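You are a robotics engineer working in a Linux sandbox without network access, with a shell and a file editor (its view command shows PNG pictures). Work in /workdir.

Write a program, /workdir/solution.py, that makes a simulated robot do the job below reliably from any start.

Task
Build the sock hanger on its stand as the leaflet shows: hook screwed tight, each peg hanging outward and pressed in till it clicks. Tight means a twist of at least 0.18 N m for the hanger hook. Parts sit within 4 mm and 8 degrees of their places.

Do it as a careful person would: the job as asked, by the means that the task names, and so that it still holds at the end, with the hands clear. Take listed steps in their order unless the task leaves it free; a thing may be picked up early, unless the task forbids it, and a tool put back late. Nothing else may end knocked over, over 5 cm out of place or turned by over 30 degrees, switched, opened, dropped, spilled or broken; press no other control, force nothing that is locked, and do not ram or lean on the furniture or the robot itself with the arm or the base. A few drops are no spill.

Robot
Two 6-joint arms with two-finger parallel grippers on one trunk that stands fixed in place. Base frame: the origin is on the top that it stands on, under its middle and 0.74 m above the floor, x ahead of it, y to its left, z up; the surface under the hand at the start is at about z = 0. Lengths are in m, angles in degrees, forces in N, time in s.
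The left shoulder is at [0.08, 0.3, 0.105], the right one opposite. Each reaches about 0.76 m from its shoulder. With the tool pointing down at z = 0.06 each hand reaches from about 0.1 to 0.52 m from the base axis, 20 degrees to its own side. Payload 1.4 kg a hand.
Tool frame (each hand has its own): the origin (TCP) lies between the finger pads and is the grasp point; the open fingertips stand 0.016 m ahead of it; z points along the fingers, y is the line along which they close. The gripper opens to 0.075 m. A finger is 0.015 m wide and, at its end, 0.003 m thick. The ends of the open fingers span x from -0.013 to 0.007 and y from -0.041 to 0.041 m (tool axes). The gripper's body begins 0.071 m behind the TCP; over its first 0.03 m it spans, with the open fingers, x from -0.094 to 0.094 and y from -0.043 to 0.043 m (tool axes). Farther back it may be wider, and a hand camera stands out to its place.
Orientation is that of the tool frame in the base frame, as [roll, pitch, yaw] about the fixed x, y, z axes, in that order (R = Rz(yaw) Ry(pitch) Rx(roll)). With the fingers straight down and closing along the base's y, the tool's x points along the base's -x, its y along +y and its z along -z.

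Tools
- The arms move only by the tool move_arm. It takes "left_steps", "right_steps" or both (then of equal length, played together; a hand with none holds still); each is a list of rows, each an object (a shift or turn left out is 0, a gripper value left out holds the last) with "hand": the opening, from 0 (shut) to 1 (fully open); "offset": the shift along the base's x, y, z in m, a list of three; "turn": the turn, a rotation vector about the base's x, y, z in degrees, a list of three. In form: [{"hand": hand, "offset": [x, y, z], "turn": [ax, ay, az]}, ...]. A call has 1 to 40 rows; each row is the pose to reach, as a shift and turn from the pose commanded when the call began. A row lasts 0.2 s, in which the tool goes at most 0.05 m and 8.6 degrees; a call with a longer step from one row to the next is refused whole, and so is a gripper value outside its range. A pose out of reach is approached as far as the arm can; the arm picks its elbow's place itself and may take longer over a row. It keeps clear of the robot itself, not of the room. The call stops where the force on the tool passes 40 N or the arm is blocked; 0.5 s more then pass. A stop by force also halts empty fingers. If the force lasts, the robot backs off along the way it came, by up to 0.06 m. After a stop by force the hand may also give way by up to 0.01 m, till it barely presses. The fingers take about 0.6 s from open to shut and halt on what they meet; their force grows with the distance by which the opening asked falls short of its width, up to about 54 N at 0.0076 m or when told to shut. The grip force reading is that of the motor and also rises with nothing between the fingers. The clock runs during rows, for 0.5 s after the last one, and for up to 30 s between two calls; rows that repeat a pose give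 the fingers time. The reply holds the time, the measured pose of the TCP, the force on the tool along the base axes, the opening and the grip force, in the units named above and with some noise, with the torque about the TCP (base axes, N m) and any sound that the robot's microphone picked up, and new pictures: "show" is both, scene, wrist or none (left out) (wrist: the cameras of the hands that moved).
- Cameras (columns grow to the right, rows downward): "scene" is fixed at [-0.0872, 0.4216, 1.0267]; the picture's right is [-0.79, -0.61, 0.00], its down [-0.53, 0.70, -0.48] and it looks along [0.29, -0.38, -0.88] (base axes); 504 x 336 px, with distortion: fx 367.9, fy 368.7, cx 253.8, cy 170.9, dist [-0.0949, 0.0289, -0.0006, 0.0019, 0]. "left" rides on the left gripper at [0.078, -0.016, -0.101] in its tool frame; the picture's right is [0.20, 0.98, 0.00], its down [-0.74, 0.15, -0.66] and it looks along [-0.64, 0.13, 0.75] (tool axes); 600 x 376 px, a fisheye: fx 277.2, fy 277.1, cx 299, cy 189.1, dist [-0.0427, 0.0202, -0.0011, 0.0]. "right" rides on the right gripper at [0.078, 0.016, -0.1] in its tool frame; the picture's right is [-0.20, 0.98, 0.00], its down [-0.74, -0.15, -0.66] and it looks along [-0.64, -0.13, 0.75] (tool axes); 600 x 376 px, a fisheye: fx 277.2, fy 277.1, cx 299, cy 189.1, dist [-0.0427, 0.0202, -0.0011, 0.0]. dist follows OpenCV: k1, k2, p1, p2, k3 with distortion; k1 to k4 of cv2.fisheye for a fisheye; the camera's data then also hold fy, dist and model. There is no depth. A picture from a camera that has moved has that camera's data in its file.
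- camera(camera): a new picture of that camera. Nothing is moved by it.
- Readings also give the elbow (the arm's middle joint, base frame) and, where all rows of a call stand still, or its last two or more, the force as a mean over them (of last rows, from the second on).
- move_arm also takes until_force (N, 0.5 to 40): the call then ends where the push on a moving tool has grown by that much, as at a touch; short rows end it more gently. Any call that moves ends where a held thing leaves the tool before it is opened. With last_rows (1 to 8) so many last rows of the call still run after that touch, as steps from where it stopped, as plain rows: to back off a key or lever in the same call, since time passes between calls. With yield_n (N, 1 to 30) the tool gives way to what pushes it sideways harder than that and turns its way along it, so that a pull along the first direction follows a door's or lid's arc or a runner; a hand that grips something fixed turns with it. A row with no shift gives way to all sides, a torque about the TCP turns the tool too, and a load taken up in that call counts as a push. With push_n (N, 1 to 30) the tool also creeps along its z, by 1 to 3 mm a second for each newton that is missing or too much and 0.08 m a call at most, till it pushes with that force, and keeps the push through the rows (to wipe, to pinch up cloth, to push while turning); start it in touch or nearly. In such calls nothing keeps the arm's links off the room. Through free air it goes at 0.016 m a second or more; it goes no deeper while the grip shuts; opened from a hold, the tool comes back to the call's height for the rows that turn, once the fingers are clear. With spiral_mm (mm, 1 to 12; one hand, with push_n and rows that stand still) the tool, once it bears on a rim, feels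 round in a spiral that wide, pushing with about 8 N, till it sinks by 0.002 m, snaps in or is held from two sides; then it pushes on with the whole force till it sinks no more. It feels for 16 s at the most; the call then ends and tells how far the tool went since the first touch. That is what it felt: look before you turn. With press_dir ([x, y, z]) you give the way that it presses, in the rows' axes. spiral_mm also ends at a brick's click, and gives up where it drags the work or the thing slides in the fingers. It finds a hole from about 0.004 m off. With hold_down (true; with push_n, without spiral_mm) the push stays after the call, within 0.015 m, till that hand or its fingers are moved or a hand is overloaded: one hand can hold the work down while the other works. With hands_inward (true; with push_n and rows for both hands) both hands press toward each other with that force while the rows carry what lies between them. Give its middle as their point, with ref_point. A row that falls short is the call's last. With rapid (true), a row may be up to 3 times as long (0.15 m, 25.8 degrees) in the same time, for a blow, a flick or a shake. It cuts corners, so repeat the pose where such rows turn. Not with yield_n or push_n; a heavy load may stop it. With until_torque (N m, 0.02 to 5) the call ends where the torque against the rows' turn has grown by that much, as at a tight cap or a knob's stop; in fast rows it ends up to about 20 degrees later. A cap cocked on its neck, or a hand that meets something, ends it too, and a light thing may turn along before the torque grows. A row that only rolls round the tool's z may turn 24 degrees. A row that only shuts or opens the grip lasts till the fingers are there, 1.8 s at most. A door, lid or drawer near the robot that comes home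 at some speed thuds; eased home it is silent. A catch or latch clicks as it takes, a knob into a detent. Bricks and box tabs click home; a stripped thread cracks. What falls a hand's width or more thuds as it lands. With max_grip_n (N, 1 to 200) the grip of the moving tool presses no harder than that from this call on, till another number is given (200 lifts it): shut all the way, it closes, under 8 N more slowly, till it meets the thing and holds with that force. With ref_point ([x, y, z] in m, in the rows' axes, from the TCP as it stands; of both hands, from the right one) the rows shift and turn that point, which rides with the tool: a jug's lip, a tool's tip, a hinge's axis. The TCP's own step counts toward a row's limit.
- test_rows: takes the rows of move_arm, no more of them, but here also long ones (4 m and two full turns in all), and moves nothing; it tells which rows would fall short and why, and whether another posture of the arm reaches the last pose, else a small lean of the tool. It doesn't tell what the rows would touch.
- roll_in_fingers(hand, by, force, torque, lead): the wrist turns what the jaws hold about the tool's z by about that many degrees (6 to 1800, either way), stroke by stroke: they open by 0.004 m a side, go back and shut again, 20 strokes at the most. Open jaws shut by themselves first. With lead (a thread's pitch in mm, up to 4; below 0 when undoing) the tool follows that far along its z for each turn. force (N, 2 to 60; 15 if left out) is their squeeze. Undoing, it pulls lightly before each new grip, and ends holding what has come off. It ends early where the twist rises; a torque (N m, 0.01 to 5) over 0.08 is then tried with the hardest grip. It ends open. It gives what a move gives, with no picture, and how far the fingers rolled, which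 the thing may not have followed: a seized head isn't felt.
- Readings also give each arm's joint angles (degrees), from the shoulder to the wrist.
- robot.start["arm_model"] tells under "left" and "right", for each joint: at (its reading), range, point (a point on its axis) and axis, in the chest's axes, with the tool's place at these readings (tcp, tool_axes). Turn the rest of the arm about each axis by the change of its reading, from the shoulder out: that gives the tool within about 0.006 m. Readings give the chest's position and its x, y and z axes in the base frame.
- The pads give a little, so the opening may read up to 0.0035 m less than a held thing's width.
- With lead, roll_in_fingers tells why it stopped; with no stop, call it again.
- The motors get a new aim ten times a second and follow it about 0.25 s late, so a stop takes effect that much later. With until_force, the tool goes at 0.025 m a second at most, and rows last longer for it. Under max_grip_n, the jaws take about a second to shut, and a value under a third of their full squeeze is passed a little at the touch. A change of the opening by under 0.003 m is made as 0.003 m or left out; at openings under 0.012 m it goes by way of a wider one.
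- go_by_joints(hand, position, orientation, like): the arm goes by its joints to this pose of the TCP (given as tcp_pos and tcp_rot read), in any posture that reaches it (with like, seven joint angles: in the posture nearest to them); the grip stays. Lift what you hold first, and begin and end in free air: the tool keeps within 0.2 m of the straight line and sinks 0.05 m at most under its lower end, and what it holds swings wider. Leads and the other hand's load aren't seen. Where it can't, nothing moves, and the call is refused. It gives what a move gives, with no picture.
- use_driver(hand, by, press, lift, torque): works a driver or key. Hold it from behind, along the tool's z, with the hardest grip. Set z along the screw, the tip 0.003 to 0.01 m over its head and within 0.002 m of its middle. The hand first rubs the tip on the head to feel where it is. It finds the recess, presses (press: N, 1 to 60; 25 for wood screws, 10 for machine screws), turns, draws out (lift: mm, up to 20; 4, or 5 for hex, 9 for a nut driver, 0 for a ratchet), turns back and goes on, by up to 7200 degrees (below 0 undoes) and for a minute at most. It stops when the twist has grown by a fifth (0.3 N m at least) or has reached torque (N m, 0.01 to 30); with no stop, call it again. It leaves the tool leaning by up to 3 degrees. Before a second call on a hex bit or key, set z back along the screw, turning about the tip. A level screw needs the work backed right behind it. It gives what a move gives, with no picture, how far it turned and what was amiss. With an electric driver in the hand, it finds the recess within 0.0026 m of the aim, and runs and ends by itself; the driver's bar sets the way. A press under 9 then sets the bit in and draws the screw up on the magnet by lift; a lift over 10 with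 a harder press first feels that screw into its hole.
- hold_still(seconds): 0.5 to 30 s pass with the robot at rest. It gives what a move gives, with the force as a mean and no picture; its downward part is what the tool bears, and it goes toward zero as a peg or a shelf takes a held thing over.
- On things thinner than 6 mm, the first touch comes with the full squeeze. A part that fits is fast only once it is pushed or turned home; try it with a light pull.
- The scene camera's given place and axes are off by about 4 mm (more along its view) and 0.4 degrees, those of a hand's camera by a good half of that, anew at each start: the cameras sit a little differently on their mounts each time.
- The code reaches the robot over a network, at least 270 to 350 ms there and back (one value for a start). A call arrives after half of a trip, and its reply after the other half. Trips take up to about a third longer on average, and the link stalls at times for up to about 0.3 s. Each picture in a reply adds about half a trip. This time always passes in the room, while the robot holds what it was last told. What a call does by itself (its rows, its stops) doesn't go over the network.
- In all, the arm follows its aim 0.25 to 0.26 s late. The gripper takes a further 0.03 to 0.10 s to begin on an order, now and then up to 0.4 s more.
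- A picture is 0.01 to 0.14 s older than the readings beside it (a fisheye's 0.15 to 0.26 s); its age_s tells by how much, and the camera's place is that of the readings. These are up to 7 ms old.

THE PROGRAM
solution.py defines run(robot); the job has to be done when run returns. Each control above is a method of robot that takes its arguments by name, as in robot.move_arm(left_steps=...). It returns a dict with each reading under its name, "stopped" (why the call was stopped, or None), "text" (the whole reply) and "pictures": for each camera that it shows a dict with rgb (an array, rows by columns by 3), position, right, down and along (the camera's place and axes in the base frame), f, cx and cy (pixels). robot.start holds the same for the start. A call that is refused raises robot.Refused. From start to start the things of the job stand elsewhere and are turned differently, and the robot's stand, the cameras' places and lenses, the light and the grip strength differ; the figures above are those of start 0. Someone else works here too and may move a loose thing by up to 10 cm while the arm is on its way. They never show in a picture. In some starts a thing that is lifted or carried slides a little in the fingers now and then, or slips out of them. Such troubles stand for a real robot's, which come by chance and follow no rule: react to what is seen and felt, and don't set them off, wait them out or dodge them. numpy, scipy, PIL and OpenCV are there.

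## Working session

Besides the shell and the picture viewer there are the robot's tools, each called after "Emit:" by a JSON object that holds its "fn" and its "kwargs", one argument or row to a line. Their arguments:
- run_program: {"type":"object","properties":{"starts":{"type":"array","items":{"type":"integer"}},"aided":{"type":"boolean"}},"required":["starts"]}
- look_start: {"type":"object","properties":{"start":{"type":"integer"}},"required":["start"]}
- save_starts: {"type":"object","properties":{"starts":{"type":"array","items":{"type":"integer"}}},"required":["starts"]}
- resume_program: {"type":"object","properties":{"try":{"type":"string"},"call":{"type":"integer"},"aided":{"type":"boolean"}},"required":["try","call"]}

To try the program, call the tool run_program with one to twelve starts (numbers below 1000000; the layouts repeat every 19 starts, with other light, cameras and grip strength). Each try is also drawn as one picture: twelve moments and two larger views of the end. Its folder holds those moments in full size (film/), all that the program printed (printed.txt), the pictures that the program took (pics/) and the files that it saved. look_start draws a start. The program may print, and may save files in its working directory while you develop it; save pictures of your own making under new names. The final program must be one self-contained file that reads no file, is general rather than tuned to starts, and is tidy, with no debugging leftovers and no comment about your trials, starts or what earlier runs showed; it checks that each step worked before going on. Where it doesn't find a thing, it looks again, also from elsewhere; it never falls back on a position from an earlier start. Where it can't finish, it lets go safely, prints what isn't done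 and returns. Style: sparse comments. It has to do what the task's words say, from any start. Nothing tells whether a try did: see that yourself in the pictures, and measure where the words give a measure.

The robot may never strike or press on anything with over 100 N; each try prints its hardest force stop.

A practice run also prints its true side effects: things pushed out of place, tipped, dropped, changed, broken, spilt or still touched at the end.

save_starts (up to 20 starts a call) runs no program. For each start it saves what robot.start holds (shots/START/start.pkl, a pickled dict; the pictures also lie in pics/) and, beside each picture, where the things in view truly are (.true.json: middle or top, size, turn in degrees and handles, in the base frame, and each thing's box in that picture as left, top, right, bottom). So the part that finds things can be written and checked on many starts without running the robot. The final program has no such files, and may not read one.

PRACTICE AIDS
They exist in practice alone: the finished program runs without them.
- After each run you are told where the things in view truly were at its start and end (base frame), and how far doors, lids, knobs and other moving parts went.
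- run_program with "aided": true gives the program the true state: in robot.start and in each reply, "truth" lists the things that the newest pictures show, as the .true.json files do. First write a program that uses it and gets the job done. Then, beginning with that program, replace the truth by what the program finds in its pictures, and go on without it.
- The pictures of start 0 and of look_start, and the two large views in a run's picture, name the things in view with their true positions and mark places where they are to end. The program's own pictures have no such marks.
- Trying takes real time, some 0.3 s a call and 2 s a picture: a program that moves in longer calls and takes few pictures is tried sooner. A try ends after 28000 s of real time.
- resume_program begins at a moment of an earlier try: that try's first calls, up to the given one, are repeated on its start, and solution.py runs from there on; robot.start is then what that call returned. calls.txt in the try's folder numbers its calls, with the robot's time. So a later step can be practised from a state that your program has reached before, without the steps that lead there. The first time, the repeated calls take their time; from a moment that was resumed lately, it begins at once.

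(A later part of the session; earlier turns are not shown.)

```bash
cd /workdir && cat src/j_plan.py src/k_skills.py src/z_dev.py
```

```text
# ---------------------------------------------------------------- planning

def obstacles(world, hand, but=(), other=True):
    placed = [(t.shape, t.T) for t in world.standing(but)] + [(MAST, np.eye(4))]
    for h in world.hands:
        placed.append((POST, pose((*h.chain.base[:2], 0))))
        if other and h is not hand:
            placed += h.links()
    return Obstacles(placed)


def strain(hand, T, opening, around, rise, caution=1.0):
    """The cost of working at T and of rising straight from it; None if the arm can't or the hand would touch."""
    room = hand.room(T)
    if room < 4 * DEG * caution:
        return None
    room = min(room, hand.room(raised(T, rise)))
    if room < 2 * DEG * caution or lowest(hand.shapes(T, opening)[2:]) < 0.005 + 0.003 * caution:
        return None
    gap = 0.012
    for dz in (0, rise / 2, rise):
        shapes = hand.shapes(raised(T, dz), opening)
        gap = min(around.gap(shapes[2:], gap + 0.003, 0.005) - 0.003, around.gap(shapes[:2], gap - 0.005, -0.002) + 0.005)
        if gap < 0.004 + 0.0016 * caution:
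            return None
    return 1.5 * max(0, 1 - room / (12 * DEG)) + 2 * (1 - gap / 0.012)


def lifted(hand, q, dz):
    """Joint angles that hold the tool higher, leaning it outward as far as that takes."""
    T, _, axes = hand.chain.frames(q)
    for lean in range(0, 61, 10):
        up = hand.chain.solve(pose(T[:3, 3] + dz * UP, rot(-axes[1] * lean * DEG) @ T[:3, :3]))
        if hand.chain.room(up) > 2 * DEG:
            return up
    return None


def route(hand, goal, around, opening, margin=0.022):
    """Joint angles to pass through from where the hand is to the goal, keeping clear of everything."""
    def where(q):
        return hand.corrected(hand.chain.tool(q), q)[0]

    def clearance(T, need):
        shapes = hand.shapes(T, opening) + ([(hand.thing.shape, T @ hand.thing.T)] if hand.thing else [])
        return min(lowest(shapes), around.gap(shapes, need + 0.001, need - 0.001))

    def size(d):
        return norm(d * [0.4, 0.4, 0.35, 0.2, 0.2, 0.12], axis=-1)

    def passable(q):
        T = where(q)
        need = min([margin] + [gap - 0.002 + 0.25 * norm(T[:3, 3] - E[:3, 3]) for E, gap in ends])
        return clearance(T, need) >= need

    def free(a, b):
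        n = int(size(b - a) / 0.015) + 2
        return all(passable(a + (b - a) * k / n) for k in sorted(range(1, n), key=lambda k: -(k & -k)))

    nodes = [np.clip(hand.q, hand.chain.lo, hand.chain.hi), goal]
    ends = []
    for T in map(where, nodes):
        shapes = hand.shapes(T, opening) + ([(hand.thing.shape, T @ hand.thing.T)] if hand.thing else [])
        ends.append((T, min(lowest(shapes), around.gap(shapes, margin, -1))))
    checked = {}
    for batch in range(8):
        if batch == 0:
            more = [lifted(hand, nodes[0] + s * (goal - nodes[0]), dz) for s in (0, 0.5, 1) for dz in (0.03, 0.07, 0.12, 0.18)]
        else:
            more = [lifted(hand, nodes[0] + RANDOM.choice([0, 1, RANDOM.random()]) * (goal - nodes[0])
                           + RANDOM.standard_normal(6) * RANDOM.uniform(3, 15) * DEG, RANDOM.uniform(0, 0.16)) for _ in range(20)]
        nodes += [q for q in more if q is not None and passable(q)]
        Q = np.array(nodes)
        cost = size(Q[:, None] - Q[None]) + 0.01
        for (i, j), ok in checked.items():
            cost[i, j] = cost[j, i] = cost[i, j] * ok
        for _ in range(60):
            length, before = dijkstra(cost, indices=0, return_predecessors=True)
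            if np.isinf(length[1]):
                break
            path = [1]
            while path[-1]:
                path.append(before[path[-1]])
            for i, j in (sorted(pair) for pair in zip(path, path[1:])):
                if (i, j) not in checked:
                    checked[i, j] = free(nodes[i], nodes[j])
                if not checked[i, j]:
                    cost[i, j] = cost[j, i] = 0
                    break
            else:
                return [nodes[i] for i in path[::-1]]
    raise Trouble("no free way for the arm")


# ---------------------------------------------------------------- looking, travelling, picking up

JOSTLED = doubt(0.3, 0.3, 0.05, 0.05, 0.05, 0.5)
IN_HAND = doubt(1.5, 0.5, 1.5, 0.6, 3, 0.8)
WIDE_OPEN = 0.055


class Lost(Trouble):
    """A part is not where it was thought to be."""


class Skills:
    def __init__(self, robot):
        self.robot = robot
        self.hands = [Hand(robot, name) for name in HANDS]
        self.world = World(self.hands)

    def other(self, hand):
        return self.hands[hand is self.hands[0]]

    def look(self, hand, reply=None, focus=None, spread=ON_TABLE):
        """Fits what is known to a picture of a hand's camera. Returns the bodies by thing."""
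        world = self.world
        if reply is None or hand.name not in reply["pictures"]:
            reply = self.robot.camera(camera=hand.name)
        view, eye = hand.view(reply), hand.eye()
        world.mask_robot(view, eye.T, [self.other(hand)])

        def shows(thing):
            X = apply(inv(eye.T), thing.middle())
            return norm(X) < 0.3 + 2 * thing.shape.radius and X[2] > 0.4 * norm(X) - thing.shape.radius

        shown = [t for t in world.standing() if shows(t)]
        bodies = {t: t.body(t.cov + JOSTLED if t.built else t.cov) for t in shown
                  if (t.built or t.kind is None) and t is not focus}
        racked = [t for t in shown if t.racked and t is not focus and world.rack in bodies]
        for t in racked:
            bodies[t] = Body(t.shape, t.T, doubt(1, 1, 0.3, 1, 1, 1.5), weight=0.5)
        blockers = [Body(t.shape, t.T) for t in shown if t not in bodies and t is not focus]
        if hand.thing:
            bodies[hand.thing] = Body(hand.thing.shape, inv(hand.mount) @ hand.thing.T, IN_HAND, True, inv(hand.thing.T))
        anchors = [b for t, b in bodies.items() if t is not world.leaflet]
        unsure = math.sqrt(np.trace(eye.cov[:3, :3]) + 0.12 ** 2 * np.trace(eye.cov[3:, 3:]))
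        if unsure > 0.002:
            tries = []
            for _ in range(3 if unsure > 0.006 else 1):
                eye.T = eye.prior.copy()
                tries.append((search(view, eye, anchors, eye, blockers, blur=min(8.0, 2 + 700 * unsure)), eye.T))
            value, eye.T = max(tries, key=lambda t: t[0])
            if value < 0.45:
                eye.T = eye.prior.copy()
        rest = list(bodies.values()) + blockers
        if focus:
            body = bodies[focus] = self.find(view, eye, focus, rest, spread, min(unsure, 0.01))
        if hand.thing:
            body = bodies[hand.thing]
            search(view, eye, [body], body, [b for b in rest if b is not body], count=150, rounds=7, blur=5)
            body.prior = blend(body.prior, body.T, 0.5)
        refine(view, eye, list(bodies.values()), blockers)
        if any(b.score > 0.45 and b.seen > 30 for b in bodies.values() if not b.held):
            hand.learn(eye)
        for t, b in bodies.items():
            if b.score > 0.45 and b.seen > 25 and b.cov is not None:
                if t is world.rack:
                    for part in world.things:
                        if part.racked and part not in bodies:
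                            part.T = b.T @ inv(t.T) @ part.T
                t.T = hand.mount @ b.T if b.held else b.T
                if t.built or t.kind is None:
                    t.cov = b.left + doubt(0.1, 0.1, 0.02, 0.02, 0.02, 0.05)
        self.seen = view, eye
        return bodies

    def find(self, view, eye, thing, blockers, spread, unsure):
        """Searches round where a thing was; an arm is also tried end for end."""
        starts = [thing.T]
        if thing.kind is ARMS and not thing.built and thing.sure < 1:
            starts.append(pose(thing.middle()) @ flat(0, 0, 0, math.pi) @ pose(-thing.middle()) @ thing.T)
        best = None
        for T in starts:
            body = Thing(thing.shape, T).body(spread)
            cov = spread + doubt(*[400 * unsure] * 3, *[100 * unsure] * 3)
            value = search(view, eye, [body], body, blockers, cov, blur=8 if spread[0, 0] > 1e-5 else 4)
            if best is None or value > best[0]:
                best = value, body
        body = best[1]
        d = body.off() * [1, 1, 0, 0, 0, 1]
        body.prior = nudge(body.prior @ body.pivot, d) @ inv(body.pivot)
        return body

    def travel(self, hand, T, opening=None, picture=False, but=()):
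        """To a true pose, round everything that is known."""
        read, q = hand.reach(T)
        if hand.chain.room(q) < 0:
            raise Trouble("a place is out of reach")
        span = hand.width() if opening is None else max(opening, hand.opening)
        path = route(hand, q, obstacles(self.world, hand, but), span)
        poses, fix = [], inv(hand.chain.tool(hand.q)) @ hand.read
        for a, b in zip(path, path[1:]):
            track = [hand.chain.tool(a + (b - a) * s) @ fix for s in np.linspace(0, 1, 9)]
            d = np.array([between(A, B) for A, B in zip(track, track[1:])])
            n = int(8 * max(norm(d[:, :3], axis=1).max() / 0.04, norm(d[:, 3:], axis=1).max() / (7.5 * DEG))) + 1
            shares = np.r_[0.4, np.arange(1, n + 1) + 0.2, n + 0.8] / (n + 1)
            poses += [hand.chain.tool(a + (b - a) * s) @ fix for s in list(shares) + [1]]
        hand.trim[:] = 0
        poses[-1] = read
        rows = []
        for P in poses:
            rows += hand.steps(P, 0.048, 8.4 * DEG, rows[-1] if rows else None)
        reply = hand.send(rows, opening, picture)
        if reply["stopped"]:
            raise Trouble(f"the {hand.name} arm was stopped: {reply['stopped']}")
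        return reply

    def park(self, hand, azimuth=65):
        """Folds an arm up, high and pointing to its own side."""
        azimuth *= DEG * np.sign(hand.chain.base[1])
        T = pose(hand.chain.base * [1, 1, 0] + rot(UP * azimuth) @ (0.23, 0, 0.23), aim(azimuth, 25 * DEG))
        if norm(hand.miss(T)) > 0.03:
            self.travel(hand, T)

    def glance(self):
        reply = self.robot.camera(camera="scene")
        view = View(reply["pictures"]["scene"])
        eye = Body([], view.T)
        self.world.mask_robot(view, view.T, self.hands)
        self.world.find_fixtures(view, eye)
        if self.world.leaflet:
            self.world.discover(view, eye)

    def survey(self):
        for azimuth in (None, 75, 20, 110):
            if azimuth is not None:
                for hand in self.hands:
                    self.park(hand, azimuth)
            self.glance()
            if self.world.complete():
                return

    def get_bearings(self, hand):
        """Pictures of a fixture from a few sides, from which the filter learns the arm's error."""
        base = hand.chain.base
        spots = [self.world.stand.middle(), self.world.rack.middle()]
        target = spots[int(norm((spots[0] - base)[:2]) > 0.55)]
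        way = math.atan2(*(target - base)[1::-1])
        for turn, tilt, height in ((0, 25, 0.2), (45, 20, 0.17), (-45, 20, 0.17)):
            for back in (0.03, 0.06, 0.1):
                T = pose(target * [1, 1, 0] + rot(UP * way) @ (-back, 0, height), aim(way + turn * DEG, tilt * DEG))
                if hand.room(T) > 3 * DEG and obstacles(self.world, hand).gap(hand.shapes(T, STROKE), 0.035) > 0.03:
                    reply = self.travel(hand, T, STROKE if turn == 0 else WIDE_OPEN, picture=True)
                    hand.find_fingers(reply)
                    self.look(hand, reply)
                    break

    def pick(self, hand, thing, grasp):
        hover = thing.kind.hover
        for _ in range(3):
            reply = self.travel(hand, self.above(hand, thing.T @ grasp.T, hover), max(WIDE_OPEN, grasp.open), picture=True)
            before = thing.T
            self.locate(hand, thing, reply, ON_TABLE)
            if strain(hand, thing.T @ grasp.T, grasp.open, obstacles(self.world, hand, [thing]), thing.kind.lift, 0.2) is None:
                raise Trouble(f"the {thing.kind.name} lies otherwise than it seemed")
            moved = between(before @ grasp.T, thing.T @ grasp.T)
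            if norm(moved[:3]) < 0.02 and norm(moved[3:]) < 15 * DEG:
                break
        hand.go(self.above(hand, thing.T @ grasp.T, 0.7 * hover), opening=grasp.open)
        reply = hand.go(raised(thing.T @ grasp.T, 0.006), step=0.008, picture=True)
        self.locate(hand, thing, reply, doubt(2, 2, 0.15, 0.1, 0.1, 2))
        hand.settle(thing.T @ grasp.T, (1.2, 1.2, 1.2), tries=4)
        offset = between(grasp.T, inv(thing.T) @ hand.T) * [1, 0, 1, 0, 1, 0]
        hand.grip(0.0)
        if abs(hand.opening - grasp.width + 0.001) > 0.003:
            hand.grip(grasp.open)
            hand.go(self.above(hand, hand.T, hover))
            raise Lost(f"the fingers missed the {thing.kind.name}")
        thing.T, thing.hand, thing.grasp, thing.racked, hand.thing = inv(nudge(grasp.T, offset)), hand, grasp, False, thing
        return hand.go(self.above(hand, hand.T, thing.kind.lift), step=0.008)

    def above(self, hand, T, height):
        """As far above a pose as asked, or as the arm gets."""
        for share in (1, 0.85, 0.7, 0.55, 0.4):
            if hand.room(raised(T, share * height)) > 1.5 * DEG:
                break
        return raised(T, share * height)

    def locate(self, hand, thing, reply, spread):
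        body = self.look(hand, reply, thing, spread)[thing]
        if body.score < 0.5 or body.seen < 25:
            raise Lost(f"the {thing.kind.name} is not where it was")
        thing.sure = 1.0


# ================================================================ DEV ONLY
import pickle, time, os, traceback
np.set_printoptions(suppress=True, linewidth=200, precision=2)
CALLS = [0]
T0 = time.time()
def mm(v): return np.round(np.asarray(v) * 1000, 1)
def six(d): return np.round(np.asarray(d) / UNITS, 1)
def log(*a): print('[%d]' % CALLS[0], *a, flush=True)
class Proxy:
    def __init__(self, robot): self.r = robot; self.start = robot.start; self.Refused = robot.Refused; self.last = robot.start; self.truth = None
    def __getattr__(self, name):
        f = getattr(self.r, name)
        def call(**kw):
            CALLS[0] += 1
            r = f(**kw); self.last = r
            extra = [l for l in r['text'].split('\n') if not l.startswith(('time', 'left_', 'right_', 'chest', 'left joints', 'right joints'))]
            if (extra or r['stopped']) and name != 'camera': log('   ', name, 'stopped:', r['stopped'], extra)
            if r.get('truth'): self.truth = r['truth']
            return r
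        return call
def thing_name(t): return t.kind.name if t.kind else {STAND: 'stand', RACK: 'rack', LEAFLET: 'leaf'}[t.shape]
_look = Skills.look
def dev_look(self, hand, *a, **kw):
    t0 = time.time(); bodies = _look(self, hand, *a, **kw); view, eye = self.seen
    log('look', hand.name, 'eye', six(eye.off()), ' '.join('%s%s:%.2f/%d%s' % ('*' if b.held else '', thing_name(t), b.score, b.seen, str(six(b.off())).replace('  ', ' ') if (b.held or (t.kind and not t.built and not t.racked)) else '') for t, b in bodies.items() if b.seen), '%.1fs' % (time.time() - t0))
    im = cv2.resize(view.rgb[:, :, ::-1], None, fx=2, fy=2, interpolation=cv2.INTER_CUBIC)
    m = cv2.resize(view.free, None, fx=2, fy=2, interpolation=cv2.INTER_NEAREST) == 0
    im[m] = im[m] * 0.8 + 25
    bl = [Body(t.shape, t.T) for t in self.world.standing() if t not in bodies]
    for b, parts in zip(bodies.values(), edge_points(view, eye, list(bodies.values()), bl)):
        for p in parts:
            for u, v in p[2]: cv2.circle(im, (int((u * 2 + .5) * 16), int((v * 2 + .5) * 16)), 10, (255, 0, 255) if b.held else (0, 0, 255), -1, cv2.LINE_AA, 4)
    os.makedirs('ov', exist_ok=True); cv2.imwrite('ov/%04d_%s.jpg' % (CALLS[0], hand.name), im[::-1, ::-1], [1, 85])
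    pickle.dump((hand.name, hand.mount, hand.width(), hand.q, hand.lash, hand.read, eye.T, eye.prior, [(thing_name(t), b.T, b.held, b.score, b.seen, t.built) for t, b in bodies.items()]), open('ov/%04d.pkl' % CALLS[0], 'wb'))
    return bodies
Skills.look = dev_look
def singletons():
    out = {}
    for k, v in globals().items():
        if isinstance(v, (Shape, Kind)) or (isinstance(v, type) and v.__module__ == Shape.__module__): out[k] = v
    return out
def save(job, name):
    S = {id(v): k for k, v in singletons().items()}; S[id(job.robot)] = 'ROBOT'; memo = {}
    def enc(o):
        if id(o) in S: return ('@', S[id(o)])
        if type(o).__module__ == Shape.__module__:
            if id(o) not in memo:
                memo[id(o)] = None; memo[id(o)] = (type(o).__name__, {k: enc(v) for k, v in o.__dict__.items() if k != 'seen'})
            return ('#', id(o))
        if isinstance(o, (list, tuple)): return ('L' if isinstance(o, list) else 'T', [enc(v) for v in o])
        if isinstance(o, dict): return ('D', [(enc(k), enc(v)) for k, v in o.items()])
        return ('=', o)
    root = enc(job)
    pickle.dump((root, memo, CALLS[0]), open('ck_%04d.pkl' % CALLS[0], 'wb')); log('CHECKPOINT', name, 'real %.0fs' % (time.time() - T0), 'sim', job.robot.last.get('time'))
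def load(path, robot):
    root, memo, n = pickle.load(open(path, 'rb')); S = singletons(); S['ROBOT'] = robot
    objs = {k: object.__new__(S[c]) for k, (c, _) in memo.items()}
    def dec(o):
        t, v = o
        return S[v] if t == '@' else objs[v] if t == '#' else [dec(x) for x in v] if t == 'L' else tuple(dec(x) for x in v) if t == 'T' else {dec(a): dec(b) for a, b in v} if t == 'D' else v
    for k, (c, d) in memo.items(): objs[k].__dict__.update({a: dec(b) for a, b in d.items()})
    CALLS[0] = n
    return dec(root)
def state(hand, T=None, point=(0, 0, 0), tag=''):
    log(tag, hand.name, 'pos', mm(apply(hand.T, point)), 'miss', mm(hand.miss(T, point)) if T is not None else '', 'rot', six(between(T, hand.T))[3:] if T is not None else '', 'F', hand.force, 'M', hand.torque, 'open', mm(hand.opening), 'room %.0f' % (hand.chain.room(hand.q) / DEG))
```

```bash
cd /workdir && cat src/l_job.py; for f in exp/e1.py exp/e3.py exp/e4.py build.py lg.sh; do echo "#### $f"; cat $f; done
```

```text
# ---------------------------------------------------------------- choosing what goes where, and with which hand

DETOUR = 8.0


class Planner:
    """Costs of picking and placing one kind of part, in the world as it stands. Goals are (pose, cost) pairs."""

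    def __init__(self, world, kind):
        self.world, self.kind, self.known = world, kind, {}
        self.ways = [(hand, grasp) for grasp in kind.grasps for hand in world.hands]

    def cost(self, hand, grasp, T, rise, but=None):
        if (hand, but) not in self.known:
            self.known[hand, but] = obstacles(self.world, hand, [but], False)
        key = hand, grasp, but, T.tobytes()
            c = strain(hand, T @ grasp.T, grasp.open, self.known[hand, but], rise)
            self.known[key] = math.inf if c is None else c + 0.2 * abs(hand.chain.solve(T @ grasp.T)[5])

    def picking(self, hand, grasp, thing):
        return self.cost(hand, grasp, thing.T, self.kind.lift, thing)

    def placing(self, hand, grasp, goals, but=None):
        best = math.inf, None
        for k, (T, extra) in enumerate(goals):
            if extra < best[0]:
                best = min(best, (extra + self.cost(hand, grasp, T, self.kind.entry + 0.007, but), k), key=lambda b: b[0])
        return best

    def direct(self, thing, goals):
        best, but = (math.inf, None, None), thing if thing.T[2, 3] > 0.065 else None
        for hand, grasp in self.ways:
            if grasp.cost >= best[0]:
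                break
            c = grasp.cost + self.picking(hand, grasp, thing)
            if c < best[0]:
                c += self.placing(hand, grasp, goals, but)[0]
                best = min(best, (c, hand, grasp), key=lambda b: b[0])
        return best

    def best_ways(self, cost, count):
        found = []
        for hand, grasp in self.ways:
            if len(found) >= count and grasp.cost > sorted(f[0] for f in found)[count - 1]:
                break
            found.append((grasp.cost + cost(hand, grasp), hand, grasp))
        return sorted((f for f in found if f[0] < math.inf), key=lambda f: f[0])[:count]

    def spots(self, thing, rests):
        """Free places on the table, the nearest to the way from the part to the stand first."""
        kind, start = self.kind, (thing.hand.T @ thing.T if thing.hand else thing.T)[:2, 3]
        places = np.mgrid[0.12:0.5:0.035, -0.5:0.55:0.035].reshape(2, -1).T
        length = norm(places - start, axis=1) + norm(places - self.world.stand.T[:2, 3], axis=1)
        around = obstacles(self.world, None, [thing], False)
        for place in places[np.argsort(length)]:
            if around.gap([(ROOM, shift(*place, 0))], 0.01) > 0.001:
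                for rest in rests:
                    centred = shift(*(apply(rest, kind.shape.middle) * [-1, -1, 0])) @ rest
                    for yaw in np.arange(0, max(kind.period, 0.1) if rest is kind.rests[0] else 6.2, 20 * DEG):
                        T = flat(*place, 0, yaw) @ centred
                        if around.gap([(kind.shape, T)], 0.026) > 0.025:
                            yield T

    def relay(self, thing, firsts, goals):
        """Where to set a part down so that a second grasp can take it to a goal."""
        seconds = self.best_ways(lambda hand, grasp: self.placing(hand, grasp, goals, thing)[0], 16)
        best, found = (math.inf, None, None, None), 0

        def cheapest(ways, T):
            out = math.inf, None, None
            for c, hand, grasp in ways:
                if c < out[0]:
                    out = min(out, (c + self.cost(hand, grasp, T, self.kind.lift, thing), hand, grasp), key=lambda b: b[0])
            return out

        for rest in self.kind.rests:
            def usable(ways):
                return [w for w in ways if (rest @ w[2].T)[2, 2] < -0.3 and abs((rest @ w[2].T)[2, 1]) < 0.3]

            ones, twos = usable(firsts), usable(seconds)
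            for T in self.spots(thing, [rest]) if ones and twos else ():
                second = cheapest(twos, T)[0]
                if second < best[0]:
                    first, hand, grasp = cheapest(ones, T)
                    found += first < math.inf
                    best = min(best, (first + second, hand, grasp, T), key=lambda b: b[0])
                found += 0.02 * (found > 0)
                if found > 20:
                    break
            if found:
                break
        return best

    def next_move(self, things, slots, busy):
        """The part, hand, grasp and slot to go on with, and where to set the part down on the way, if need be."""
        plans = [[self.direct(t, goals) for goals in slots.values()] for t in things]
        costs = np.minimum(DETOUR, [[p[0] for p in row] for row in plans])
        pairs = list(zip(*linear_sum_assignment(costs)))

        def urgency(pair):
            near = norm((things[pair[0]].middle() - self.world.stand.middle())[:2])
            return 100 * (costs[pair] >= DETOUR) + 0.3 * costs[pair] + 10 * min(near, 0.25) + (plans[pair[0]][pair[1]][1] is not busy)

        for i, j in sorted(pairs, key=urgency):
            thing, slot, (_, hand, grasp), spot = things[i], list(slots)[j], plans[i][j], None
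            if hand is None:
                firsts = self.best_ways(lambda hand, grasp: self.picking(hand, grasp, thing), 16)
                _, hand, grasp, spot = self.relay(thing, firsts, slots[slot])
            if hand:
                return thing, hand, grasp, slot, spot
        raise Trouble(f"no way to get the next {self.kind.name} to its place")


# ---------------------------------------------------------------- the job

SEATED = doubt(1, 1, 1.5, 1.5, 1.5, 1.5)


class Job(Skills):
    def __init__(self, robot):
        super().__init__(robot)
        self.filled, self.busy = {}, None

    def place(self, kind, slot):
        """Where a part belongs, going by the parts under it as they were last seen."""
        if kind is HUBS:
            return self.world.stand.T @ shift(0, 0, 0.070)
        hub = self.filled[HUBS, 0].T
        hub = flat(*hub[:3, 3], yaw_of(hub))
        if kind is ARMS:
            return hub @ flat(0, 0, 0.020, slot * 45 * DEG) @ shift(0.030, 0, 0)
        if kind is PEGS:
            return self.filled[ARMS, slot].T @ shift(0.0905, 0, 0.0145)
        return hub @ shift(0, 0, 0.032 if kind is COVERS else 0.050)

    def variants(self, kind):
        """The ways in which a part may be offered to its place, with their costs."""
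        count = {HUBS: 4, COVERS: 12, HOOKS: 24}.get(kind, 1)
        return [(flat(0, 0, 0, k * 2 * math.pi / count), 0.0) for k in range(count)]

    def goals(self, kind, slot):
        return [(self.place(kind, slot) @ V, extra) for V, extra in self.variants(kind)]

    def seat(self, hand, place, attempts=3):
        """Lowers the held part into its place; place() tells where that now is."""
        thing = hand.thing
        kind = thing.kind

        def tool(dz):
            return raised(place() @ inv(thing.T), dz)

        def height(reply):
            self.look(hand, reply)
            log('   part off', six(between(place(), hand.T @ thing.T)), 'F', hand.force)
            return (apply(hand.T @ thing.T, kind.tip) - apply(place(), kind.tip))[2]

        height(self.travel(hand, self.above(hand, tool(kind.entry), 0.012), picture=True))
        for _ in range(attempts):
            height(hand.go(tool(kind.entry + 0.005), picture=True))
            hand.settle(tool(kind.entry + 0.004), (0.7, 0.7, 3), apply(thing.T, kind.tip))
            state(hand, tool(kind.entry + 0.004), apply(thing.T, kind.tip))
            level, reach = kind.entry, 0.007
            for _ in range(8):
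                target = tool(max(level - reach, -0.002))
                now = height(hand.go(target, 0.003, True, picture=True))
                if now > max(level - 0.002, 0.0015):
                    log('wiggle')
                    now = height(hand.wiggle(target, 0.002, apply(thing.T, kind.tip), 1.5 * DEG, picture=True))
                if now < 0.0015:
                    return True
                if now > level - 0.002:
                    break
                level, reach = now, 0.009
        return False

    def release(self, hand):
        thing = hand.thing
        hand.send([hand.read])
        T = hand.T @ thing.T
        hand.grip(thing.grasp.open)
        thing.T, thing.hand, hand.thing = T, None, None
        reply = hand.go(self.above(hand, hand.T, 0.03), 0.01, picture=True)
        body = self.look(hand, reply, thing, SEATED)[thing]
        thing.cov = body.left
        return thing

    def step(self, kind):
        planner = Planner(self.world, kind)
        slots = {k: self.goals(kind, k) for k in range(kind.count) if (kind, k) not in self.filled}
        t0 = time.time()
        thing, hand, grasp, slot, spot = planner.next_move(self.world.of(kind, False), slots, self.busy)
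        log('PLAN', kind.name, mm(thing.middle()), hand.name, grasp.name, slot, None if spot is None else mm(spot[:3, 3]), '%.1fs' % (time.time() - t0))
        self.busy = hand
        self.park(self.other(hand))
        self.pick(hand, thing, grasp)
        variant = self.variants(kind)[planner.placing(hand, grasp, slots[slot])[1]][0]
        log('seat', self.seat(hand, lambda: self.place(kind, slot) @ variant))
        self.release(hand)
        log('final', six(between(self.place(kind, slot) @ variant, thing.T)))
        thing.built, self.filled[kind, slot] = True, thing
#### exp/e1.py
def choose(job, thing, goals, rise):
    best=None
    for hand in job.hands:
        ar=obstacles(job.world,hand,[thing],False)
        for g in thing.kind.grasps:
            if best and g.cost>=best[0]: break
            a=strain(hand,thing.T@g.T,g.open,ar,thing.kind.lift)
            if a is None: continue
            for G in goals:
                b=strain(hand,G@g.T,g.open,ar,rise)
                if b is None: continue
                c=a+b+g.cost+abs(hand.chain.solve(G@g.T)[5])*.3+abs(hand.chain.solve(thing.T@g.T)[5])*.3
                if best is None or c<best[0]: best=c,hand,g,G
    return best
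def run(robot):
    robot=Proxy(robot)
    job=Skills(robot); w=job.world
    for h in job.hands: h.find_fingers(robot.start); log('mount',six(between(inv(h.read)@View(robot.start['pictures'][h.name]).T,h.mount)))
    job.survey()
    for t in w.fixtures()+w.things: log(thing_name(t),mm(t.middle()),round(yaw_of(t.T)/DEG),round(t.sure,2))
    for h in job.hands: job.park(h)
    for h in job.hands:
        job.get_bearings(h); job.park(h)
    save(job,'bearings')
    hub=w.of(HUBS)[0]
    c,hand,g,G=choose(job,hub,[w.stand.T@flat(0,0,.07,a*90*DEG) for a in range(4)],.025)
    log(c,hand.name,g.name)
    job.pick(hand,hub,g); state(hand)
    job.look(hand)
    r=job.travel(hand,raised(G@inv(hub.T),.024),picture=True); job.look(hand,r)
    save(job,'over')
    for i in range(2):
        T=raised(G@inv(hub.T),.017); pt=hub.T[:3,3]
        for k in range(4):
            hand.go(T); state(hand,T,pt)
        job.look(hand)
    save(job,'settled')
    for dz in (15,13,11,9,7):
        T=raised(G@inv(hub.T),dz*MM); hand.go(T,touching=True); state(hand,T,pt)
    job.look(hand)
    robot.camera(camera='scene')
#### exp/e3.py
def run(robot):
    robot=Proxy(robot)
    job=load(CK,robot); job.__class__=Job; w=job.world
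    for h in job.hands: h.note(robot.start)
    job.filled={(HUBS,0):w.of(HUBS)[0]}; job.busy=job.hands[0]
    for t in w.of(ARMS,True): job.filled[ARMS,int(round((yaw_of(t.T)-yaw_of(w.of(HUBS)[0].T))/(45*DEG)))%8]=t
    for kind in (ARMS,COVERS):
        fails=0
        while len(w.of(kind,True))<kind.count and fails<5:
            try: job.step(kind); save(job,kind.name)
            except Trouble as e: log('TROUBLE',e); fails+=1
    for h in job.hands: job.park(h)
    save(job,'end')
#### exp/e4.py
def sweep(hand,centre,angle,drop,step=6*DEG,**options):
    T0=hand.T; n=int(abs(angle)/step+.999)
    return hand.send([hand.command(pose(centre)@flat(0,0,-drop*min(1,3*s),angle*s)@pose(-centre)@T0) for s in np.arange(1,n+1)/n],**options)
def run(robot):
    robot=Proxy(robot)
    job=load(CK,robot); w=job.world
    for h in job.hands: h.trim=np.zeros(6); h.note(robot.start)
    if not hasattr(job,'filled'):
        job.__class__=Job; job.filled={}; job.busy=None
        job.step(HUBS); job.step(COVERS); save(job,'cover')
    hook=w.of(HOOKS)[0]; hand=job.hands[1]
    g=Grasp((0,8,55),90,40,54.5,0,9)
    log('strain',strain(hand,hook.T@g.T,g.open,obstacles(w,hand,[hook]),.02))
    job.pick(hand,hook,g); state(hand)
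    job.look(hand)
    def place(): return flat(*job.place(HOOKS,0)[:3,3],0)
    def tool(dz): return raised(place()@inv(hook.T),dz)
    def report(r,tag=''):
        job.look(hand,r); T=hand.T@hook.T if hook.hand else hook.T
        log(tag,'hook',mm(T[:3,3]-place()[:3,3]),'yaw %.1f tilt %.1f'%(yaw_of(T)/DEG,tilt_of(T)/DEG),'F',hand.force,'M',hand.torque,'open',mm(hand.opening),'hub',mm(job.filled[HUBS,0].T[:3,3]),'%.1f'%(yaw_of(job.filled[HUBS,0].T)/DEG))
    report(job.travel(hand,tool(.026),picture=True))
    report(hand.go(tool(.018),picture=True))
    hand.settle(tool(.017),(.5,.5,3),hook.T[:3,3])
    save(job,'over')
    for dz in (12,8,5,2): report(hand.go(tool(dz*MM),.002,True,picture=True),'down %d'%dz)
    save(job,'down')
    for k in range(2):
        c=place()[:3,3]
        report(sweep(hand,c,-45*DEG,.002,picture=True),'turn')
    hand.grip(STROKE); hook.T,hook.hand,hand.thing=hand.T@hook.T,None,None
    for i in range(12):
        b=job.look(hand,None,hook,doubt(1,1,2,2,2,5))[hook]; hook.cov=b.left; hook.built=True
        log('hook',mm(hook.T[:3,3]-place()[:3,3]),'yaw %.1f tilt %.1f'%(yaw_of(hook.T)/DEG,tilt_of(hook.T)/DEG))
        hook.built=False
        save(job,'stroke')
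        H=flat(*place()[:2,3],hook.T[2,3],yaw_of(hook.T))
        gs=[Grasp((a*12*math.sin(45*DEG),0,68),h,45,8,0,12) for h,a in ((0,1),(180,-1))]+[Grasp((0,a*8,55),h,45,54.5,0,9) for h,a in ((90,1),(270,-1))]
        g=min(gs,key=lambda g:abs(wrap(yaw_of(H)+(g.name[1]-90)*DEG)))
        T=H@g.T; turn=wrap(yaw_of(T)-yaw_of(hand.T)); log(g.name,turn/DEG)
        c=H[:3,3]; T0=hand.T; back=pose(c)@flat(0,0,0,-turn)@pose(-c)@T
        r=hand.send([hand.command(pose(c)@flat(0,0,0,turn*s)@pose(-c)@blend(T0,back,s)) for s in np.arange(1,14)/13],picture=True)
        b=job.look(hand,r,hook,doubt(1,1,2,2,2,5))[hook]
        log('hook',mm(hook.T[:3,3]-place()[:3,3]),'yaw %.1f tilt %.1f'%(yaw_of(hook.T)/DEG,tilt_of(hook.T)/DEG))
        T=flat(*hook.T[:3,3],yaw_of(hook.T))@g.T
        hand.settle(T,(.8,.8,2),tries=3); state(hand,T)
        hand.grip(0,max_grip_n=15); state(hand,T)
        hook.T,hook.hand,hook.grasp,hand.thing=inv(hand.T)@hook.T,hand,g,hook
        for k in range(6):
            r=sweep(hand,c,-15*DEG,.0003,3*DEG,picture=k==5); log('  tool yaw %.1f'%(yaw_of(hand.T)/DEG),'lag',six(between(hand.read,hand.sent)),'F',hand.force,'M',hand.torque,mm(hand.opening))
        report(r,'turn')
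        hand.grip(STROKE); hook.T,hook.hand,hand.thing=hand.T@hook.T,None,None
    save(job,'end')
#### build.py
import sys,glob
# build.py            -> final solution.py
# build.py exp.py [ck] -> dev build with the experiment's run()
src=''.join(open(f).read() for f in sorted(glob.glob('/workdir/src/[a-y]_*.py')))
if len(sys.argv)>1:
    src+=open('/workdir/src/z_dev.py').read()+'\nCK=%r\n'%('/workdir/'+sys.argv[2] if len(sys.argv)>2 else None)+open(sys.argv[1]).read()
compile(src,'solution.py','exec')
open('/workdir/solution.py','w').write(src); print(len(src.split('\n')),'lines')
#### lg.sh
#!/bin/bash
# compact log: lg.sh run [grep-v pattern]
sed -E 's/ (stand|leaf|rack|peg|hook|hub|arm|cover):[0-9.]+\/[0-9]+( |$)/ /g; s/ (stand|leaf|rack|peg|hook|hub|arm|cover):[0-9.]+\/[0-9]+( |$)/ /g; s/ (stand|leaf|rack|peg|hook|hub|arm|cover):[0-9.]+\/[0-9]+( |$)/ /g; s/  +/ /g' runs/$1*/printed.txt | cut -c1-170
```

```bash
cd /workdir && ./lg.sh 012 | tail -120; ls runs; cat t18.py t19.py lib.py dev.py
```

```text
[96] turn hook [ 0.5 -0.3 6.6] yaw 92.0 tilt 1.8 F [-1.4 -1.8 -0.2] M [0.12 0. 0.06] open 54.7 hub [375.7 20.1 70.9] 90.5
[98] look right eye [-0.1 0. 0.1 0. -0. -0. ] hook:0.65/187[ 0. 0.2 -0.8 -0.2 -0.3 2.1] 3.6s
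[98] hook [ 0.6 -0.2 6.7] yaw 91.6 tilt 1.9
[98] CHECKPOINT stroke real 435s sim None
[98] ((8.48528137423857, 0, 68), 0, 45) 89.59793175033113
[99] look right eye [-0.4 0.1 0.2 -0. 0.1 0.1] hook:0.69/179[ 0.6 -0.1 -0.4 1.9 -0.7 0.2] 0.2s
[99] hook [0. 0.3 6.3] yaw 97.2 tilt 0.3
[101] right pos [375.7 18.1 212.3] miss [-0.2 -0.5 1.2] rot [ 0.3 0. -0.5] F [5.5 3. 3.3] M [-0.02 0.08 0.01] open 74.9 room 17
[102] right pos [376.1 18.1 211.6] miss [ 0.2 -0.5 0.5] rot [-0.2 0.1 -0.1] F [1.3 1.4 1.6] M [-0.06 -0.03 -0.03] open 7.6 room 16
[103] tool yaw -98.2 lag [ 1.4 -1.1 0.6 0.3 0.2 -0. ] F [2.6 1.2 2.6] M [-0.11 0.03 0.11] 7.6
[104] tool yaw -113.3 lag [0.4 0.4 0.9 0.1 0.1 0.1] F [4. 2.6 6. ] M [-0.25 0.02 0.02] 7.6
[105] tool yaw -128.0 lag [ 0.6 -1.3 1.1 0.4 0.3 0.4] F [4.6 3.2 2.7] M [-0.1 0.05 0.07] 7.6
[106] tool yaw -143.0 lag [0. 0.1 1.1 0.5 0.3 0.1] F [1.6 1.2 2.2] M [-0.08 0.04 0.09] 7.6
[107] tool yaw -157.7 lag [1.2 0.4 1. 0.4 0.1 0.3] F [4.2 5.2 4.3] M [-0.18 0.05 0.09] 7.6
[108] tool yaw -172.8 lag [-0.2 0.3 0.7 0.3 0.1 -0. ] F [-5.4 -5.7 -0.4] M [ 0.06 -0.06 -0.03] 7.6
[108] look right eye [ 0.5 1.2 -0.9 -0.1 -0. -0. ] *hook:0.70/115[-0.3 0.2 -0.7 0.3 0.3 -0.4] 0.2s
[108] turn hook [ 0.6 -1.7 7.5] yaw 8.8 tilt 1.5 F [-5.4 -5.7 -0.4] M [ 0.06 -0.06 -0.03] open 7.6 hub [375.7 20.1 70.9] 90.5
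[110] look right eye [-0.1 -0.4 0.1 -0. -0. -0. ] hook:0.78/148[-1. -0.3 -1.4 -1.4 0.2 0.3] 1.9s
[110] hook [-0.5 -0.3 6.8] yaw 9.7 tilt 0.1
[110] CHECKPOINT stroke real 491s sim None
[110] ((0, 8, 55), 90, 45) 92.55106034342134
[111] look right eye [-0.1 -0.3 0.1 0. 0.1 0.1] hook:0.65/186[ 0.3 -0.3 -0.3 0.5 -0.7 2.7] 0.2s
[111] hook [ 0.3 -0.4 6.5] yaw 5.1 tilt 0.8
[114] right pos [376.2 17. 198.3] miss [ 0. -0.4 0.1] rot [ 0.1 -0. 0.2] F [2.9 1.2 0.9] M [-0.03 -0.01 -0.02] open 74.9 room 22
[115] right pos [375.2 16.2 200.7] miss [-1. -1.3 2.4] rot [ 0.4 -0. 0.1] F [-0.4 0.2 -0.1] M [0.05 0.03 0. ] open 54.7 room 22
[116] tool yaw -100.0 lag [-1.7 0.8 -1. 0. -0. -0.2] F [7.4 3.7 4. ] M [-0.05 0.08 0.09] 54.7
[117] tool yaw -114.7 lag [-2.1 1.1 -1.3 0.1 -0.2 -0. ] F [2.5 1.1 1.1] M [-0.02 0.07 0.11] 54.7
[118] tool yaw -129.4 lag [-1.8 1.1 -1. -0.2 -0.3 -0.1] F [1.3 0.2 0.6] M [0.01 0.07 0.08] 54.7
[119] tool yaw -143.8 lag [-2.1 1.5 -1.2 0.1 -0.1 0.2] F [-0.8 -2.2 0. ] M [ 0.07 -0.03 0.09] 54.7
[120] tool yaw -158.6 lag [-1.1 1.4 -1.4 0. 0.1 -0. ] F [-3.2 -4.8 0.3] M [ 0.07 -0.06 0.07] 54.7
[121] tool yaw -173.3 lag [-1.8 0.5 -0.8 0.1 -0.3 0.1] F [-0.8 -1.9 -1.1] M [ 0.05 -0.02 0.05] 54.4
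[121] look right eye [-0.3 -0.7 0.6 -0. -0.1 0. ] *hook:0.61/172[-0.1 0.5 0.2 -0.2 -1.1 0. ] 0.2s
[121] turn hook [-1.1 0.3 7.1] yaw -83.6 tilt 2.8 F [-0.8 -1.9 -1.1] M [ 0.05 -0.02 0.05] open 54.4 hub [375.7 20.1 70.9] 90.5
[123] look right eye [-0.2 0.1 -0.2 -0. 0. 0. ] hook:0.68/183[-0. 0.2 -2.7 -0.2 0. 0.6] 1.9s
[123] hook [ 0.5 -0.1 6.2] yaw -80.6 tilt 2.8
[123] CHECKPOINT stroke real 532s sim None
[123] ((-8.48528137423857, 0, 68), 180, 45) 93.07371646746611
[124] look right eye [-0.2 -0.1 0.2 0. 0.1 0.1] hook:0.76/155[-0. 0. 0.3 -2.8 0.3 0.1] 0.2s
[124] hook [ 0.1 -0.4 6.4] yaw -79.4 tilt 0.3
[126] right pos [376. 18.4 212.4] miss [-0.2 0.4 1.2] rot [-0.1 0.4 -0.3] F [-3.2 0. -0.9] M [ 0. -0.03 -0.09] open 74.5 room 11
[127] right pos [375.9 17.6 210.1] miss [-0.3 -0.3 -1.1] rot [-0.5 0.3 -0.1] F [-2.2 -0.4 0.8] M [ 0.06 -0.08 0.02] open 7.6 room 11
[128] tool yaw -94.3 lag [1. 0.1 0.6 0.2 0.2 0.2] F [7.6 3.1 5.1] M [-0.22 0.01 0.06] 7.6
[129] tool yaw -109.1 lag [0.1 0.1 0.7 0.2 0.2 0.3] F [-4.9 -2.4 -1. ] M [ 0.06 -0.07 0. ] 7.6
[130] tool yaw -124.5 lag [ 0.5 0.6 0.9 0.1 0.2 -0. ] F [-3.8 -2.5 -0.2] M [-0.09 -0.1 -0.05] 7.6
[131] tool yaw -139.4 lag [ 1. -1. 1. 0.4 0.1 0.3] F [3.4 2.5 1.2] M [-0.02 -0.07 0.13] 7.6
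[132] tool yaw -154.3 lag [ 0.7 -0.3 0.6 0.2 0.2 0.3] F [4.4 4.5 4.5] M [-0.13 0.12 0.15] 7.6
[133] tool yaw -169.2 lag [0.1 0.2 0.8 0.3 0.1 0.3] F [-0.4 -2.1 -0.5] M [-0.01 0.05 0.07] 7.6
[133] look right eye [-0.1 -0.2 -0.4 0.1 -0.1 -0. ] *hook:0.73/126[ 0.5 0.2 -0.6 -0. -0.6 -0.3] 0.2s
[133] turn hook [-0.2 -1.4 6.8] yaw -167.1 tilt 1.9 F [-0.4 -2.1 -0.5] M [-0.01 0.05 0.07] open 7.6 hub [375.7 20.1 70.9] 90.5
[135] look right eye [ 0.1 -0.2 0.1 -0. -0. 0.1] hook:0.62/149[ 0.2 -0.2 -0.5 1. -0.4 1.1] 2.1s
[135] hook [ 0.1 -0.2 5.9] yaw -168.4 tilt 1.0
[135] CHECKPOINT stroke real 607s sim None
[135] ((0, -8, 55), 270, 45) 91.40863986513794
[136] look right eye [-0. 0. 0.1 0. 0. 0.1] hook:0.64/188[-0.1 0.4 -0.1 -0.6 -0.2 1.3] 0.2s
[136] hook [0.4 0. 5.8] yaw -170.4 tilt 1.4
[138] right pos [376.4 18. 195.7] miss [-0.1 0.1 -1.9] rot [-0.3 -0.2 0.2] F [-0.7 -0.3 -1.2] M [ 0.01 -0.03 0. ] open 74.9 room 17
[139] right pos [375.9 17.2 197.2] miss [-0.6 -0.7 -0.4] rot [-0.1 -0.1 0.2] F [1.4 0.2 0. ] M [-0.01 0.03 0.02] open 54.7 room 17
[140] tool yaw -96.0 lag [-0.9 -0.7 -2.5 0.5 0.1 -0.3] F [3.8 0.8 1.3] M [0.03 0.03 0.08] 54.7
[141] tool yaw -110.7 lag [-2.2 0.9 -2.1 0.3 -0.1 0. ] F [-2.5 -2.2 0.1] M [ 0.09 -0.07 0. ] 54.7
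[142] tool yaw -125.7 lag [-1.3 -1. -2.1 0.6 -0.1 -0.1] F [2.8 2.4 1.4] M [-0.05 0.02 0.07] 54.7
[143] tool yaw -140.5 lag [-2.2 -0.9 -1.8 0.3 -0.3 0.1] F [-2.6 -3.8 0.4] M [ 0.1 -0.08 0.13] 54.7
[144] tool yaw -155.0 lag [-1.9 -0.7 -1.7 0.4 -0.2 0.3] F [-1.9 -3.6 -0.5] M [ 0.16 -0.07 0.12] 54.7
[145] tool yaw -169.6 lag [-2. -0.9 -1.6 0.3 -0.2 0.3] F [-1.2 -1.5 -0.3] M [ 0.12 -0.01 0.08] 54.7
[145] look right eye [ 0.3 -0.2 0.4 0. 0. 0. ] *hook:0.66/167[ 0.3 0.1 -0.5 -0.1 -1.3 0.1] 0.2s
[145] turn hook [-0.3 -0.7 6.3] yaw 100.8 tilt 3.2 F [-1.2 -1.5 -0.3] M [ 0.12 -0.01 0.08] open 54.7 hub [375.7 20.1 70.9] 90.5
[147] look right eye [ 0. -0.1 -0.1 -0. 0. 0. ] hook:0.63/188[-0.1 -0.7 -1.2 0.9 0.5 0.4] 3.4s
[147] hook [ 0.9 -0.1 5.4] yaw 99.6 tilt 2.5
[147] CHECKPOINT stroke real 687s sim None
[147] ((8.48528137423857, 0, 68), 0, 45) 89.64474647692698
[148] look right eye [-0.2 -0.2 0.1 -0. 0.1 0.1] hook:0.71/178[-0.7 -0. 0.5 2.4 0.2 0.1] 0.2s
[148] hook [ 0.1 -0.6 5.9] yaw 105.3 tilt 0.5
[151] right pos [376.4 18.6 210.8] miss [0.2 0.9 0.1] rot [-0. -0.1 0.1] F [-2.1 0.1 -1.3] M [-0.03 -0.01 -0.02] open 74.9 room 5
[152] right pos [376.6 18.9 209.4] miss [ 0.4 1.2 -1.3] rot [-0.3 0. 0.1] F [-1.3 0.6 1. ] M [ 0.01 -0.04 0. ] open 7.6 room 4
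[153] tool yaw -89.8 lag [ 1.2 -1.2 0.2 0.1 0.4 0.2] F [6.6 2.7 4.3] M [-0.07 0.04 0.07] 7.6
[154] tool yaw -104.3 lag [0.5 0.2 0.6 0.4 0.3 0.3] F [1.3 1.4 2.1] M [-0.09 0.02 0.05] 7.6
[155] tool yaw -118.9 lag [ 0.4 -1. 0.7 0.1 0.4 0.3] F [5.6 2.7 5. ] M [-0.18 0.07 0.08] 7.6
[156] tool yaw -133.3 lag [ 0.2 -0.6 0.4 -0. 0.3 0.3] F [-0.6 -1.7 -0.6] M [ 0.02 -0.04 0.08] 7.6
[157] tool yaw -147.7 lag [ 0.7 -0.5 0.7 0.2 0.3 0.3] F [5.2 3.2 4.4] M [-0.19 0.11 0.11] 7.6
[158] tool yaw -162.2 lag [0.2 0.2 1.2 0.4 0.2 0.1] F [-0.3 -1.5 0.2] M [0. 0.01 0.06] 7.6
[158] look right eye [ 0.1 -0.2 -0. 0.1 -0.1 -0. ] *hook:0.74/115[ 0.4 -0.1 -0.6 -0. -0.7 -0.5] 0.2s
[158] turn hook [-0.8 -0.9 6. ] yaw 18.5 tilt 1.0 F [-0.3 -1.5 0.2] M [0. 0.01 0.06] open 7.6 hub [375.7 20.1 70.9] 90.5
[160] look right eye [-0.1 0. -0. -0.1 0. 0.1] hook:0.78/147[-0.6 0.1 0.8 -0.2 -0.8 0.1] 3.5s
[160] hook [-0.6 -0.6 6.1] yaw 18.4 tilt 1.6
[160] CHECKPOINT stroke real 797s sim None
[160] ((0, 8, 55), 90, 45) 90.6617244385616
[161] look right eye [-0.1 0. 0.1 0.1 0. 0.1] hook:0.63/187[-0.1 -0.4 -0.8 0.9 1. -0.1] 0.2s
[161] hook [ 0.2 -0.1 5.2] yaw 14.2 tilt 0.8
[164] right pos [376.8 18.1 197.3] miss [0.4 0.3 0.3] rot [0. 0.1 0.1] F [2.3 1.7 1.6] M [0.03 0.02 0.01] open 74.5 room 10
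[165] right pos [376. 17.5 199.2] miss [-0.4 -0.4 2.2] rot [ 0.2 -0.2 -0.2] F [-1.8 -0.6 -0.3] M [ 0.03 -0.02 -0.01] open 54.4 room 11
[166] tool yaw -90.8 lag [-0.5 -0.7 -1.5 0.9 0.4 -0.3] F [2.7 1.4 1.5] M [0.01 0.07 0.07] 54.4
[167] tool yaw -105.4 lag [-0.4 -0.9 -2.3 0.8 -0.1 0.1] F [1.1 0.6 0.7] M [0.01 0.11 0.06] 54.4
[168] tool yaw -120.1 lag [-0.3 -1.1 -2.3 0.5 -0.1 0. ] F [1.8 2.3 2. ] M [0.01 0.09 0.11] 54.4
[169] tool yaw -134.7 lag [-0.7 -2. -1.7 0.5 -0. 0.2] F [2.2 2.2 1.8] M [-0.01 0.06 0.11] 54.4
[170] tool yaw -149.4 lag [-1.9 -1.7 -0.9 0.6 -0.1 0.2] F [-2.1 -3.2 -0.7] M [ 0.16 -0.04 0.09] 54.4
[171] tool yaw -164.2 lag [-1.6 -1.2 -0.9 0.6 0.2 0.2] F [-0.7 -1.1 0.4] M [ 0.07 -0.01 0.05] 54.4
[171] look right eye [ 0. -0.1 0.2 0. -0. 0.1] *hook:0.65/170[-0.1 0.2 0.1 0. -0.2 -0.1] 0.2s
[171] turn hook [-0.2 -0.7 5.7] yaw -73.5 tilt 3.0 F [-0.7 -1.1 0.4] M [ 0.07 -0.01 0.05] open 54.4 hub [375.7 20.1 70.9] 90.5
[173] look right eye [-0.1 0.1 -0.2 -0. -0. 0. ] hook:0.64/186[ 0. 0.4 -1.1 -1.1 -1.1 0.9] 1.9s
[173] hook [ 1.2 -0.2 4.6] yaw -74.2 tilt 1.9
[173] CHECKPOINT stroke real 859s sim None
[173] ((-8.48528137423857, 0, 68), 180, 45) 90.55588942234587
[174] look right eye [-0. -0. 0.1 0. 0.1 0. ] hook:0.70/166[ 0.3 0.3 -0.2 -1.6 1.5 -0.6] 0.2s
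[174] hook [0.4 0.6 4.4] yaw -69.9 tilt 0.9
Traceback (most recent call last):
 File "solution.py", line 1749, in run
 hand.settle(T,(.8,.8,2),tries=3); state(hand,T)
 ~~~~~~~~~~~^^^^^^^^^^^^^^^^^^^^^
 File "solution.py", line 921, in settle
 self.go(T)
 ~~~~~~~^^^
 File "solution.py", line 898, in go
 reply = self.send(self.steps(self.command(T), step), **options)
 ~~~~~~~~~~~~^^^
 File "solution.py", line 892, in command
 raise Trouble("a place is out of reach")
<run_path>.Trouble: a place is out of reach
002_start0
003_start0
004_start0
005_start0
006_start0
006_start1
006_start2
007_start3
007_start4
008_start0
009_start0
010_start0
011_start0
012_start0
from lib import *
exec(open('src/z_dev.py').read())
class R: start=shot(0); last={}
job=load(sys.argv[1],R()); job.__class__=Job; w=job.world
job.filled={(HUBS,0):w.of(HUBS)[0]}; job.busy=job.hands[0]
for t in w.of(ARMS,True): job.filled[ARMS,int(round((yaw_of(t.T)-yaw_of(w.of(HUBS)[0].T))/(45*DEG)))%8]=t
for kind in (ARMS,COVERS,HOOKS):
  while len(w.of(kind,True))<kind.count:
    t0=time.time(); planner=Planner(w,kind)
    slots={k:job.goals(kind,k) for k in range(kind.count) if (kind,k) not in job.filled}
    thing,hand,grasp,slot,spot=planner.next_move(w.of(kind,False),slots,job.busy)
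    print(kind.name,mm(thing.middle()),hand.name,grasp.name,slot,None if spot is None else mm(spot[:3,3]),'%.1fs'%(time.time()-t0))
    if spot is not None: thing.T=spot; continue
    thing.T=slots[slot][planner.placing(hand,grasp,slots[slot])[1]][0]; thing.built=True; job.filled[kind,slot]=thing; job.busy=hand
from lib import *
exec(open('src/z_dev.py').read())
class R: start=shot(0); last={}
job=load('runs/009_start0/ck_0193.pkl',R()); w=job.world
hook=w.of(HOOKS)[0]
for dy in (0,.06,.255):
  for hand in job.hands:
    if dy>.2 and hand.name=='right': continue
    ar=Obstacles([(t.shape,shift(0,dy,0)@t.T) for t in w.standing([hook]) if t.built or t is w.stand or t is w.leaflet])
    P=shift(0,dy,0)@job.place(HOOKS,0); P=flat(*P[:3,3])
    print('dy',dy,hand.name,'az',np.degrees(math.atan2(*(P[:2,3]-hand.chain.base[:2])[::-1])).round())
    for tilt in (-30,10,15,20,25,30,40,50,60):
        s=''
        for h in range(-180,180,5):
            g=Grasp((math.sin(tilt*DEG)*12,0,68),0,tilt,6.4,0,12)
            T=raised(P,.006)@flat(0,0,0,h*DEG)@g.T
            r=min(hand.room(T),hand.room(raised(T,.025)))/DEG
            s+='.' if hand.room(T)<2*DEG else 'x' if ar.gap(hand.shapes(T,.03))<.004 else '#' if r>2 else 'o'
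        print('%4d'%tilt,s)
import glob,os,json,pickle,sys,time
for f in sorted(glob.glob('/workdir/src/[a-y]_*.py')): exec(compile(open(f).read(),f,'exec'))
np.set_printoptions(suppress=True,linewidth=200,precision=2)
def loadv(path):
    p=json.load(open(path[:-4]+'.json')); p['rgb']=cv2.imread(path)[:,:,::-1].copy(); v=View(p); v.name=path; return v
def shot(k): return pickle.load(open(f'/workdir/shots/{k}/start.pkl','rb'))
def truths(k):
    out={}
    for c in ('scene','left','right'):
        for t in json.load(open(f'/workdir/shots/{k}/pics/000_{c}.true.json'))['things']: out[(t['name'],tuple(t['centre']))]=t
    return list(out.values())
def overlay(view,objs,C):
    out=[np.zeros((0,2))]; Ts=[(s,inv(C)@T) for s,T in objs]
    for k,(s,T) in enumerate(Ts):
        i,uv,n=visible(view,s,T,Ts[:k]+Ts[k+1:]); out.append(uv)
    return np.vstack(out)
from lib import *
exec(open('/workdir/src/z_dev.py').read())
def looks(run):
    """(call, picture path, record) for every look of a run; record = name,mount,width,q,lash,read,eyeT,prior,items"""
    run=glob.glob('/workdir/runs/%s*'%run)[0]; out=[]
    pics=[(p,np.array(json.load(open(p[:-4]+'.json'))['position'])) for p in sorted(glob.glob(run+'/pics/*_left.png')+glob.glob(run+'/pics/*_right.png'))]
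    for f in sorted(glob.glob(run+'/ov/*.pkl')):
        d=pickle.load(open(f,'rb')); name,read=d[0],d[5]
        want=apply(read,(0.078,0.016 if name=='right' else -0.016,-0.1005))
        c=[(norm(p[1]-want),k) for k,p in enumerate(pics) if name in p[0]][:3]
        if not c: continue
        k=next((k for e,k in c if e<0.003),None)
        if k is None: continue
        out.append((int(f[-8:-4]),pics[k][0],d)); pics=pics[k+1:]
    return out
```

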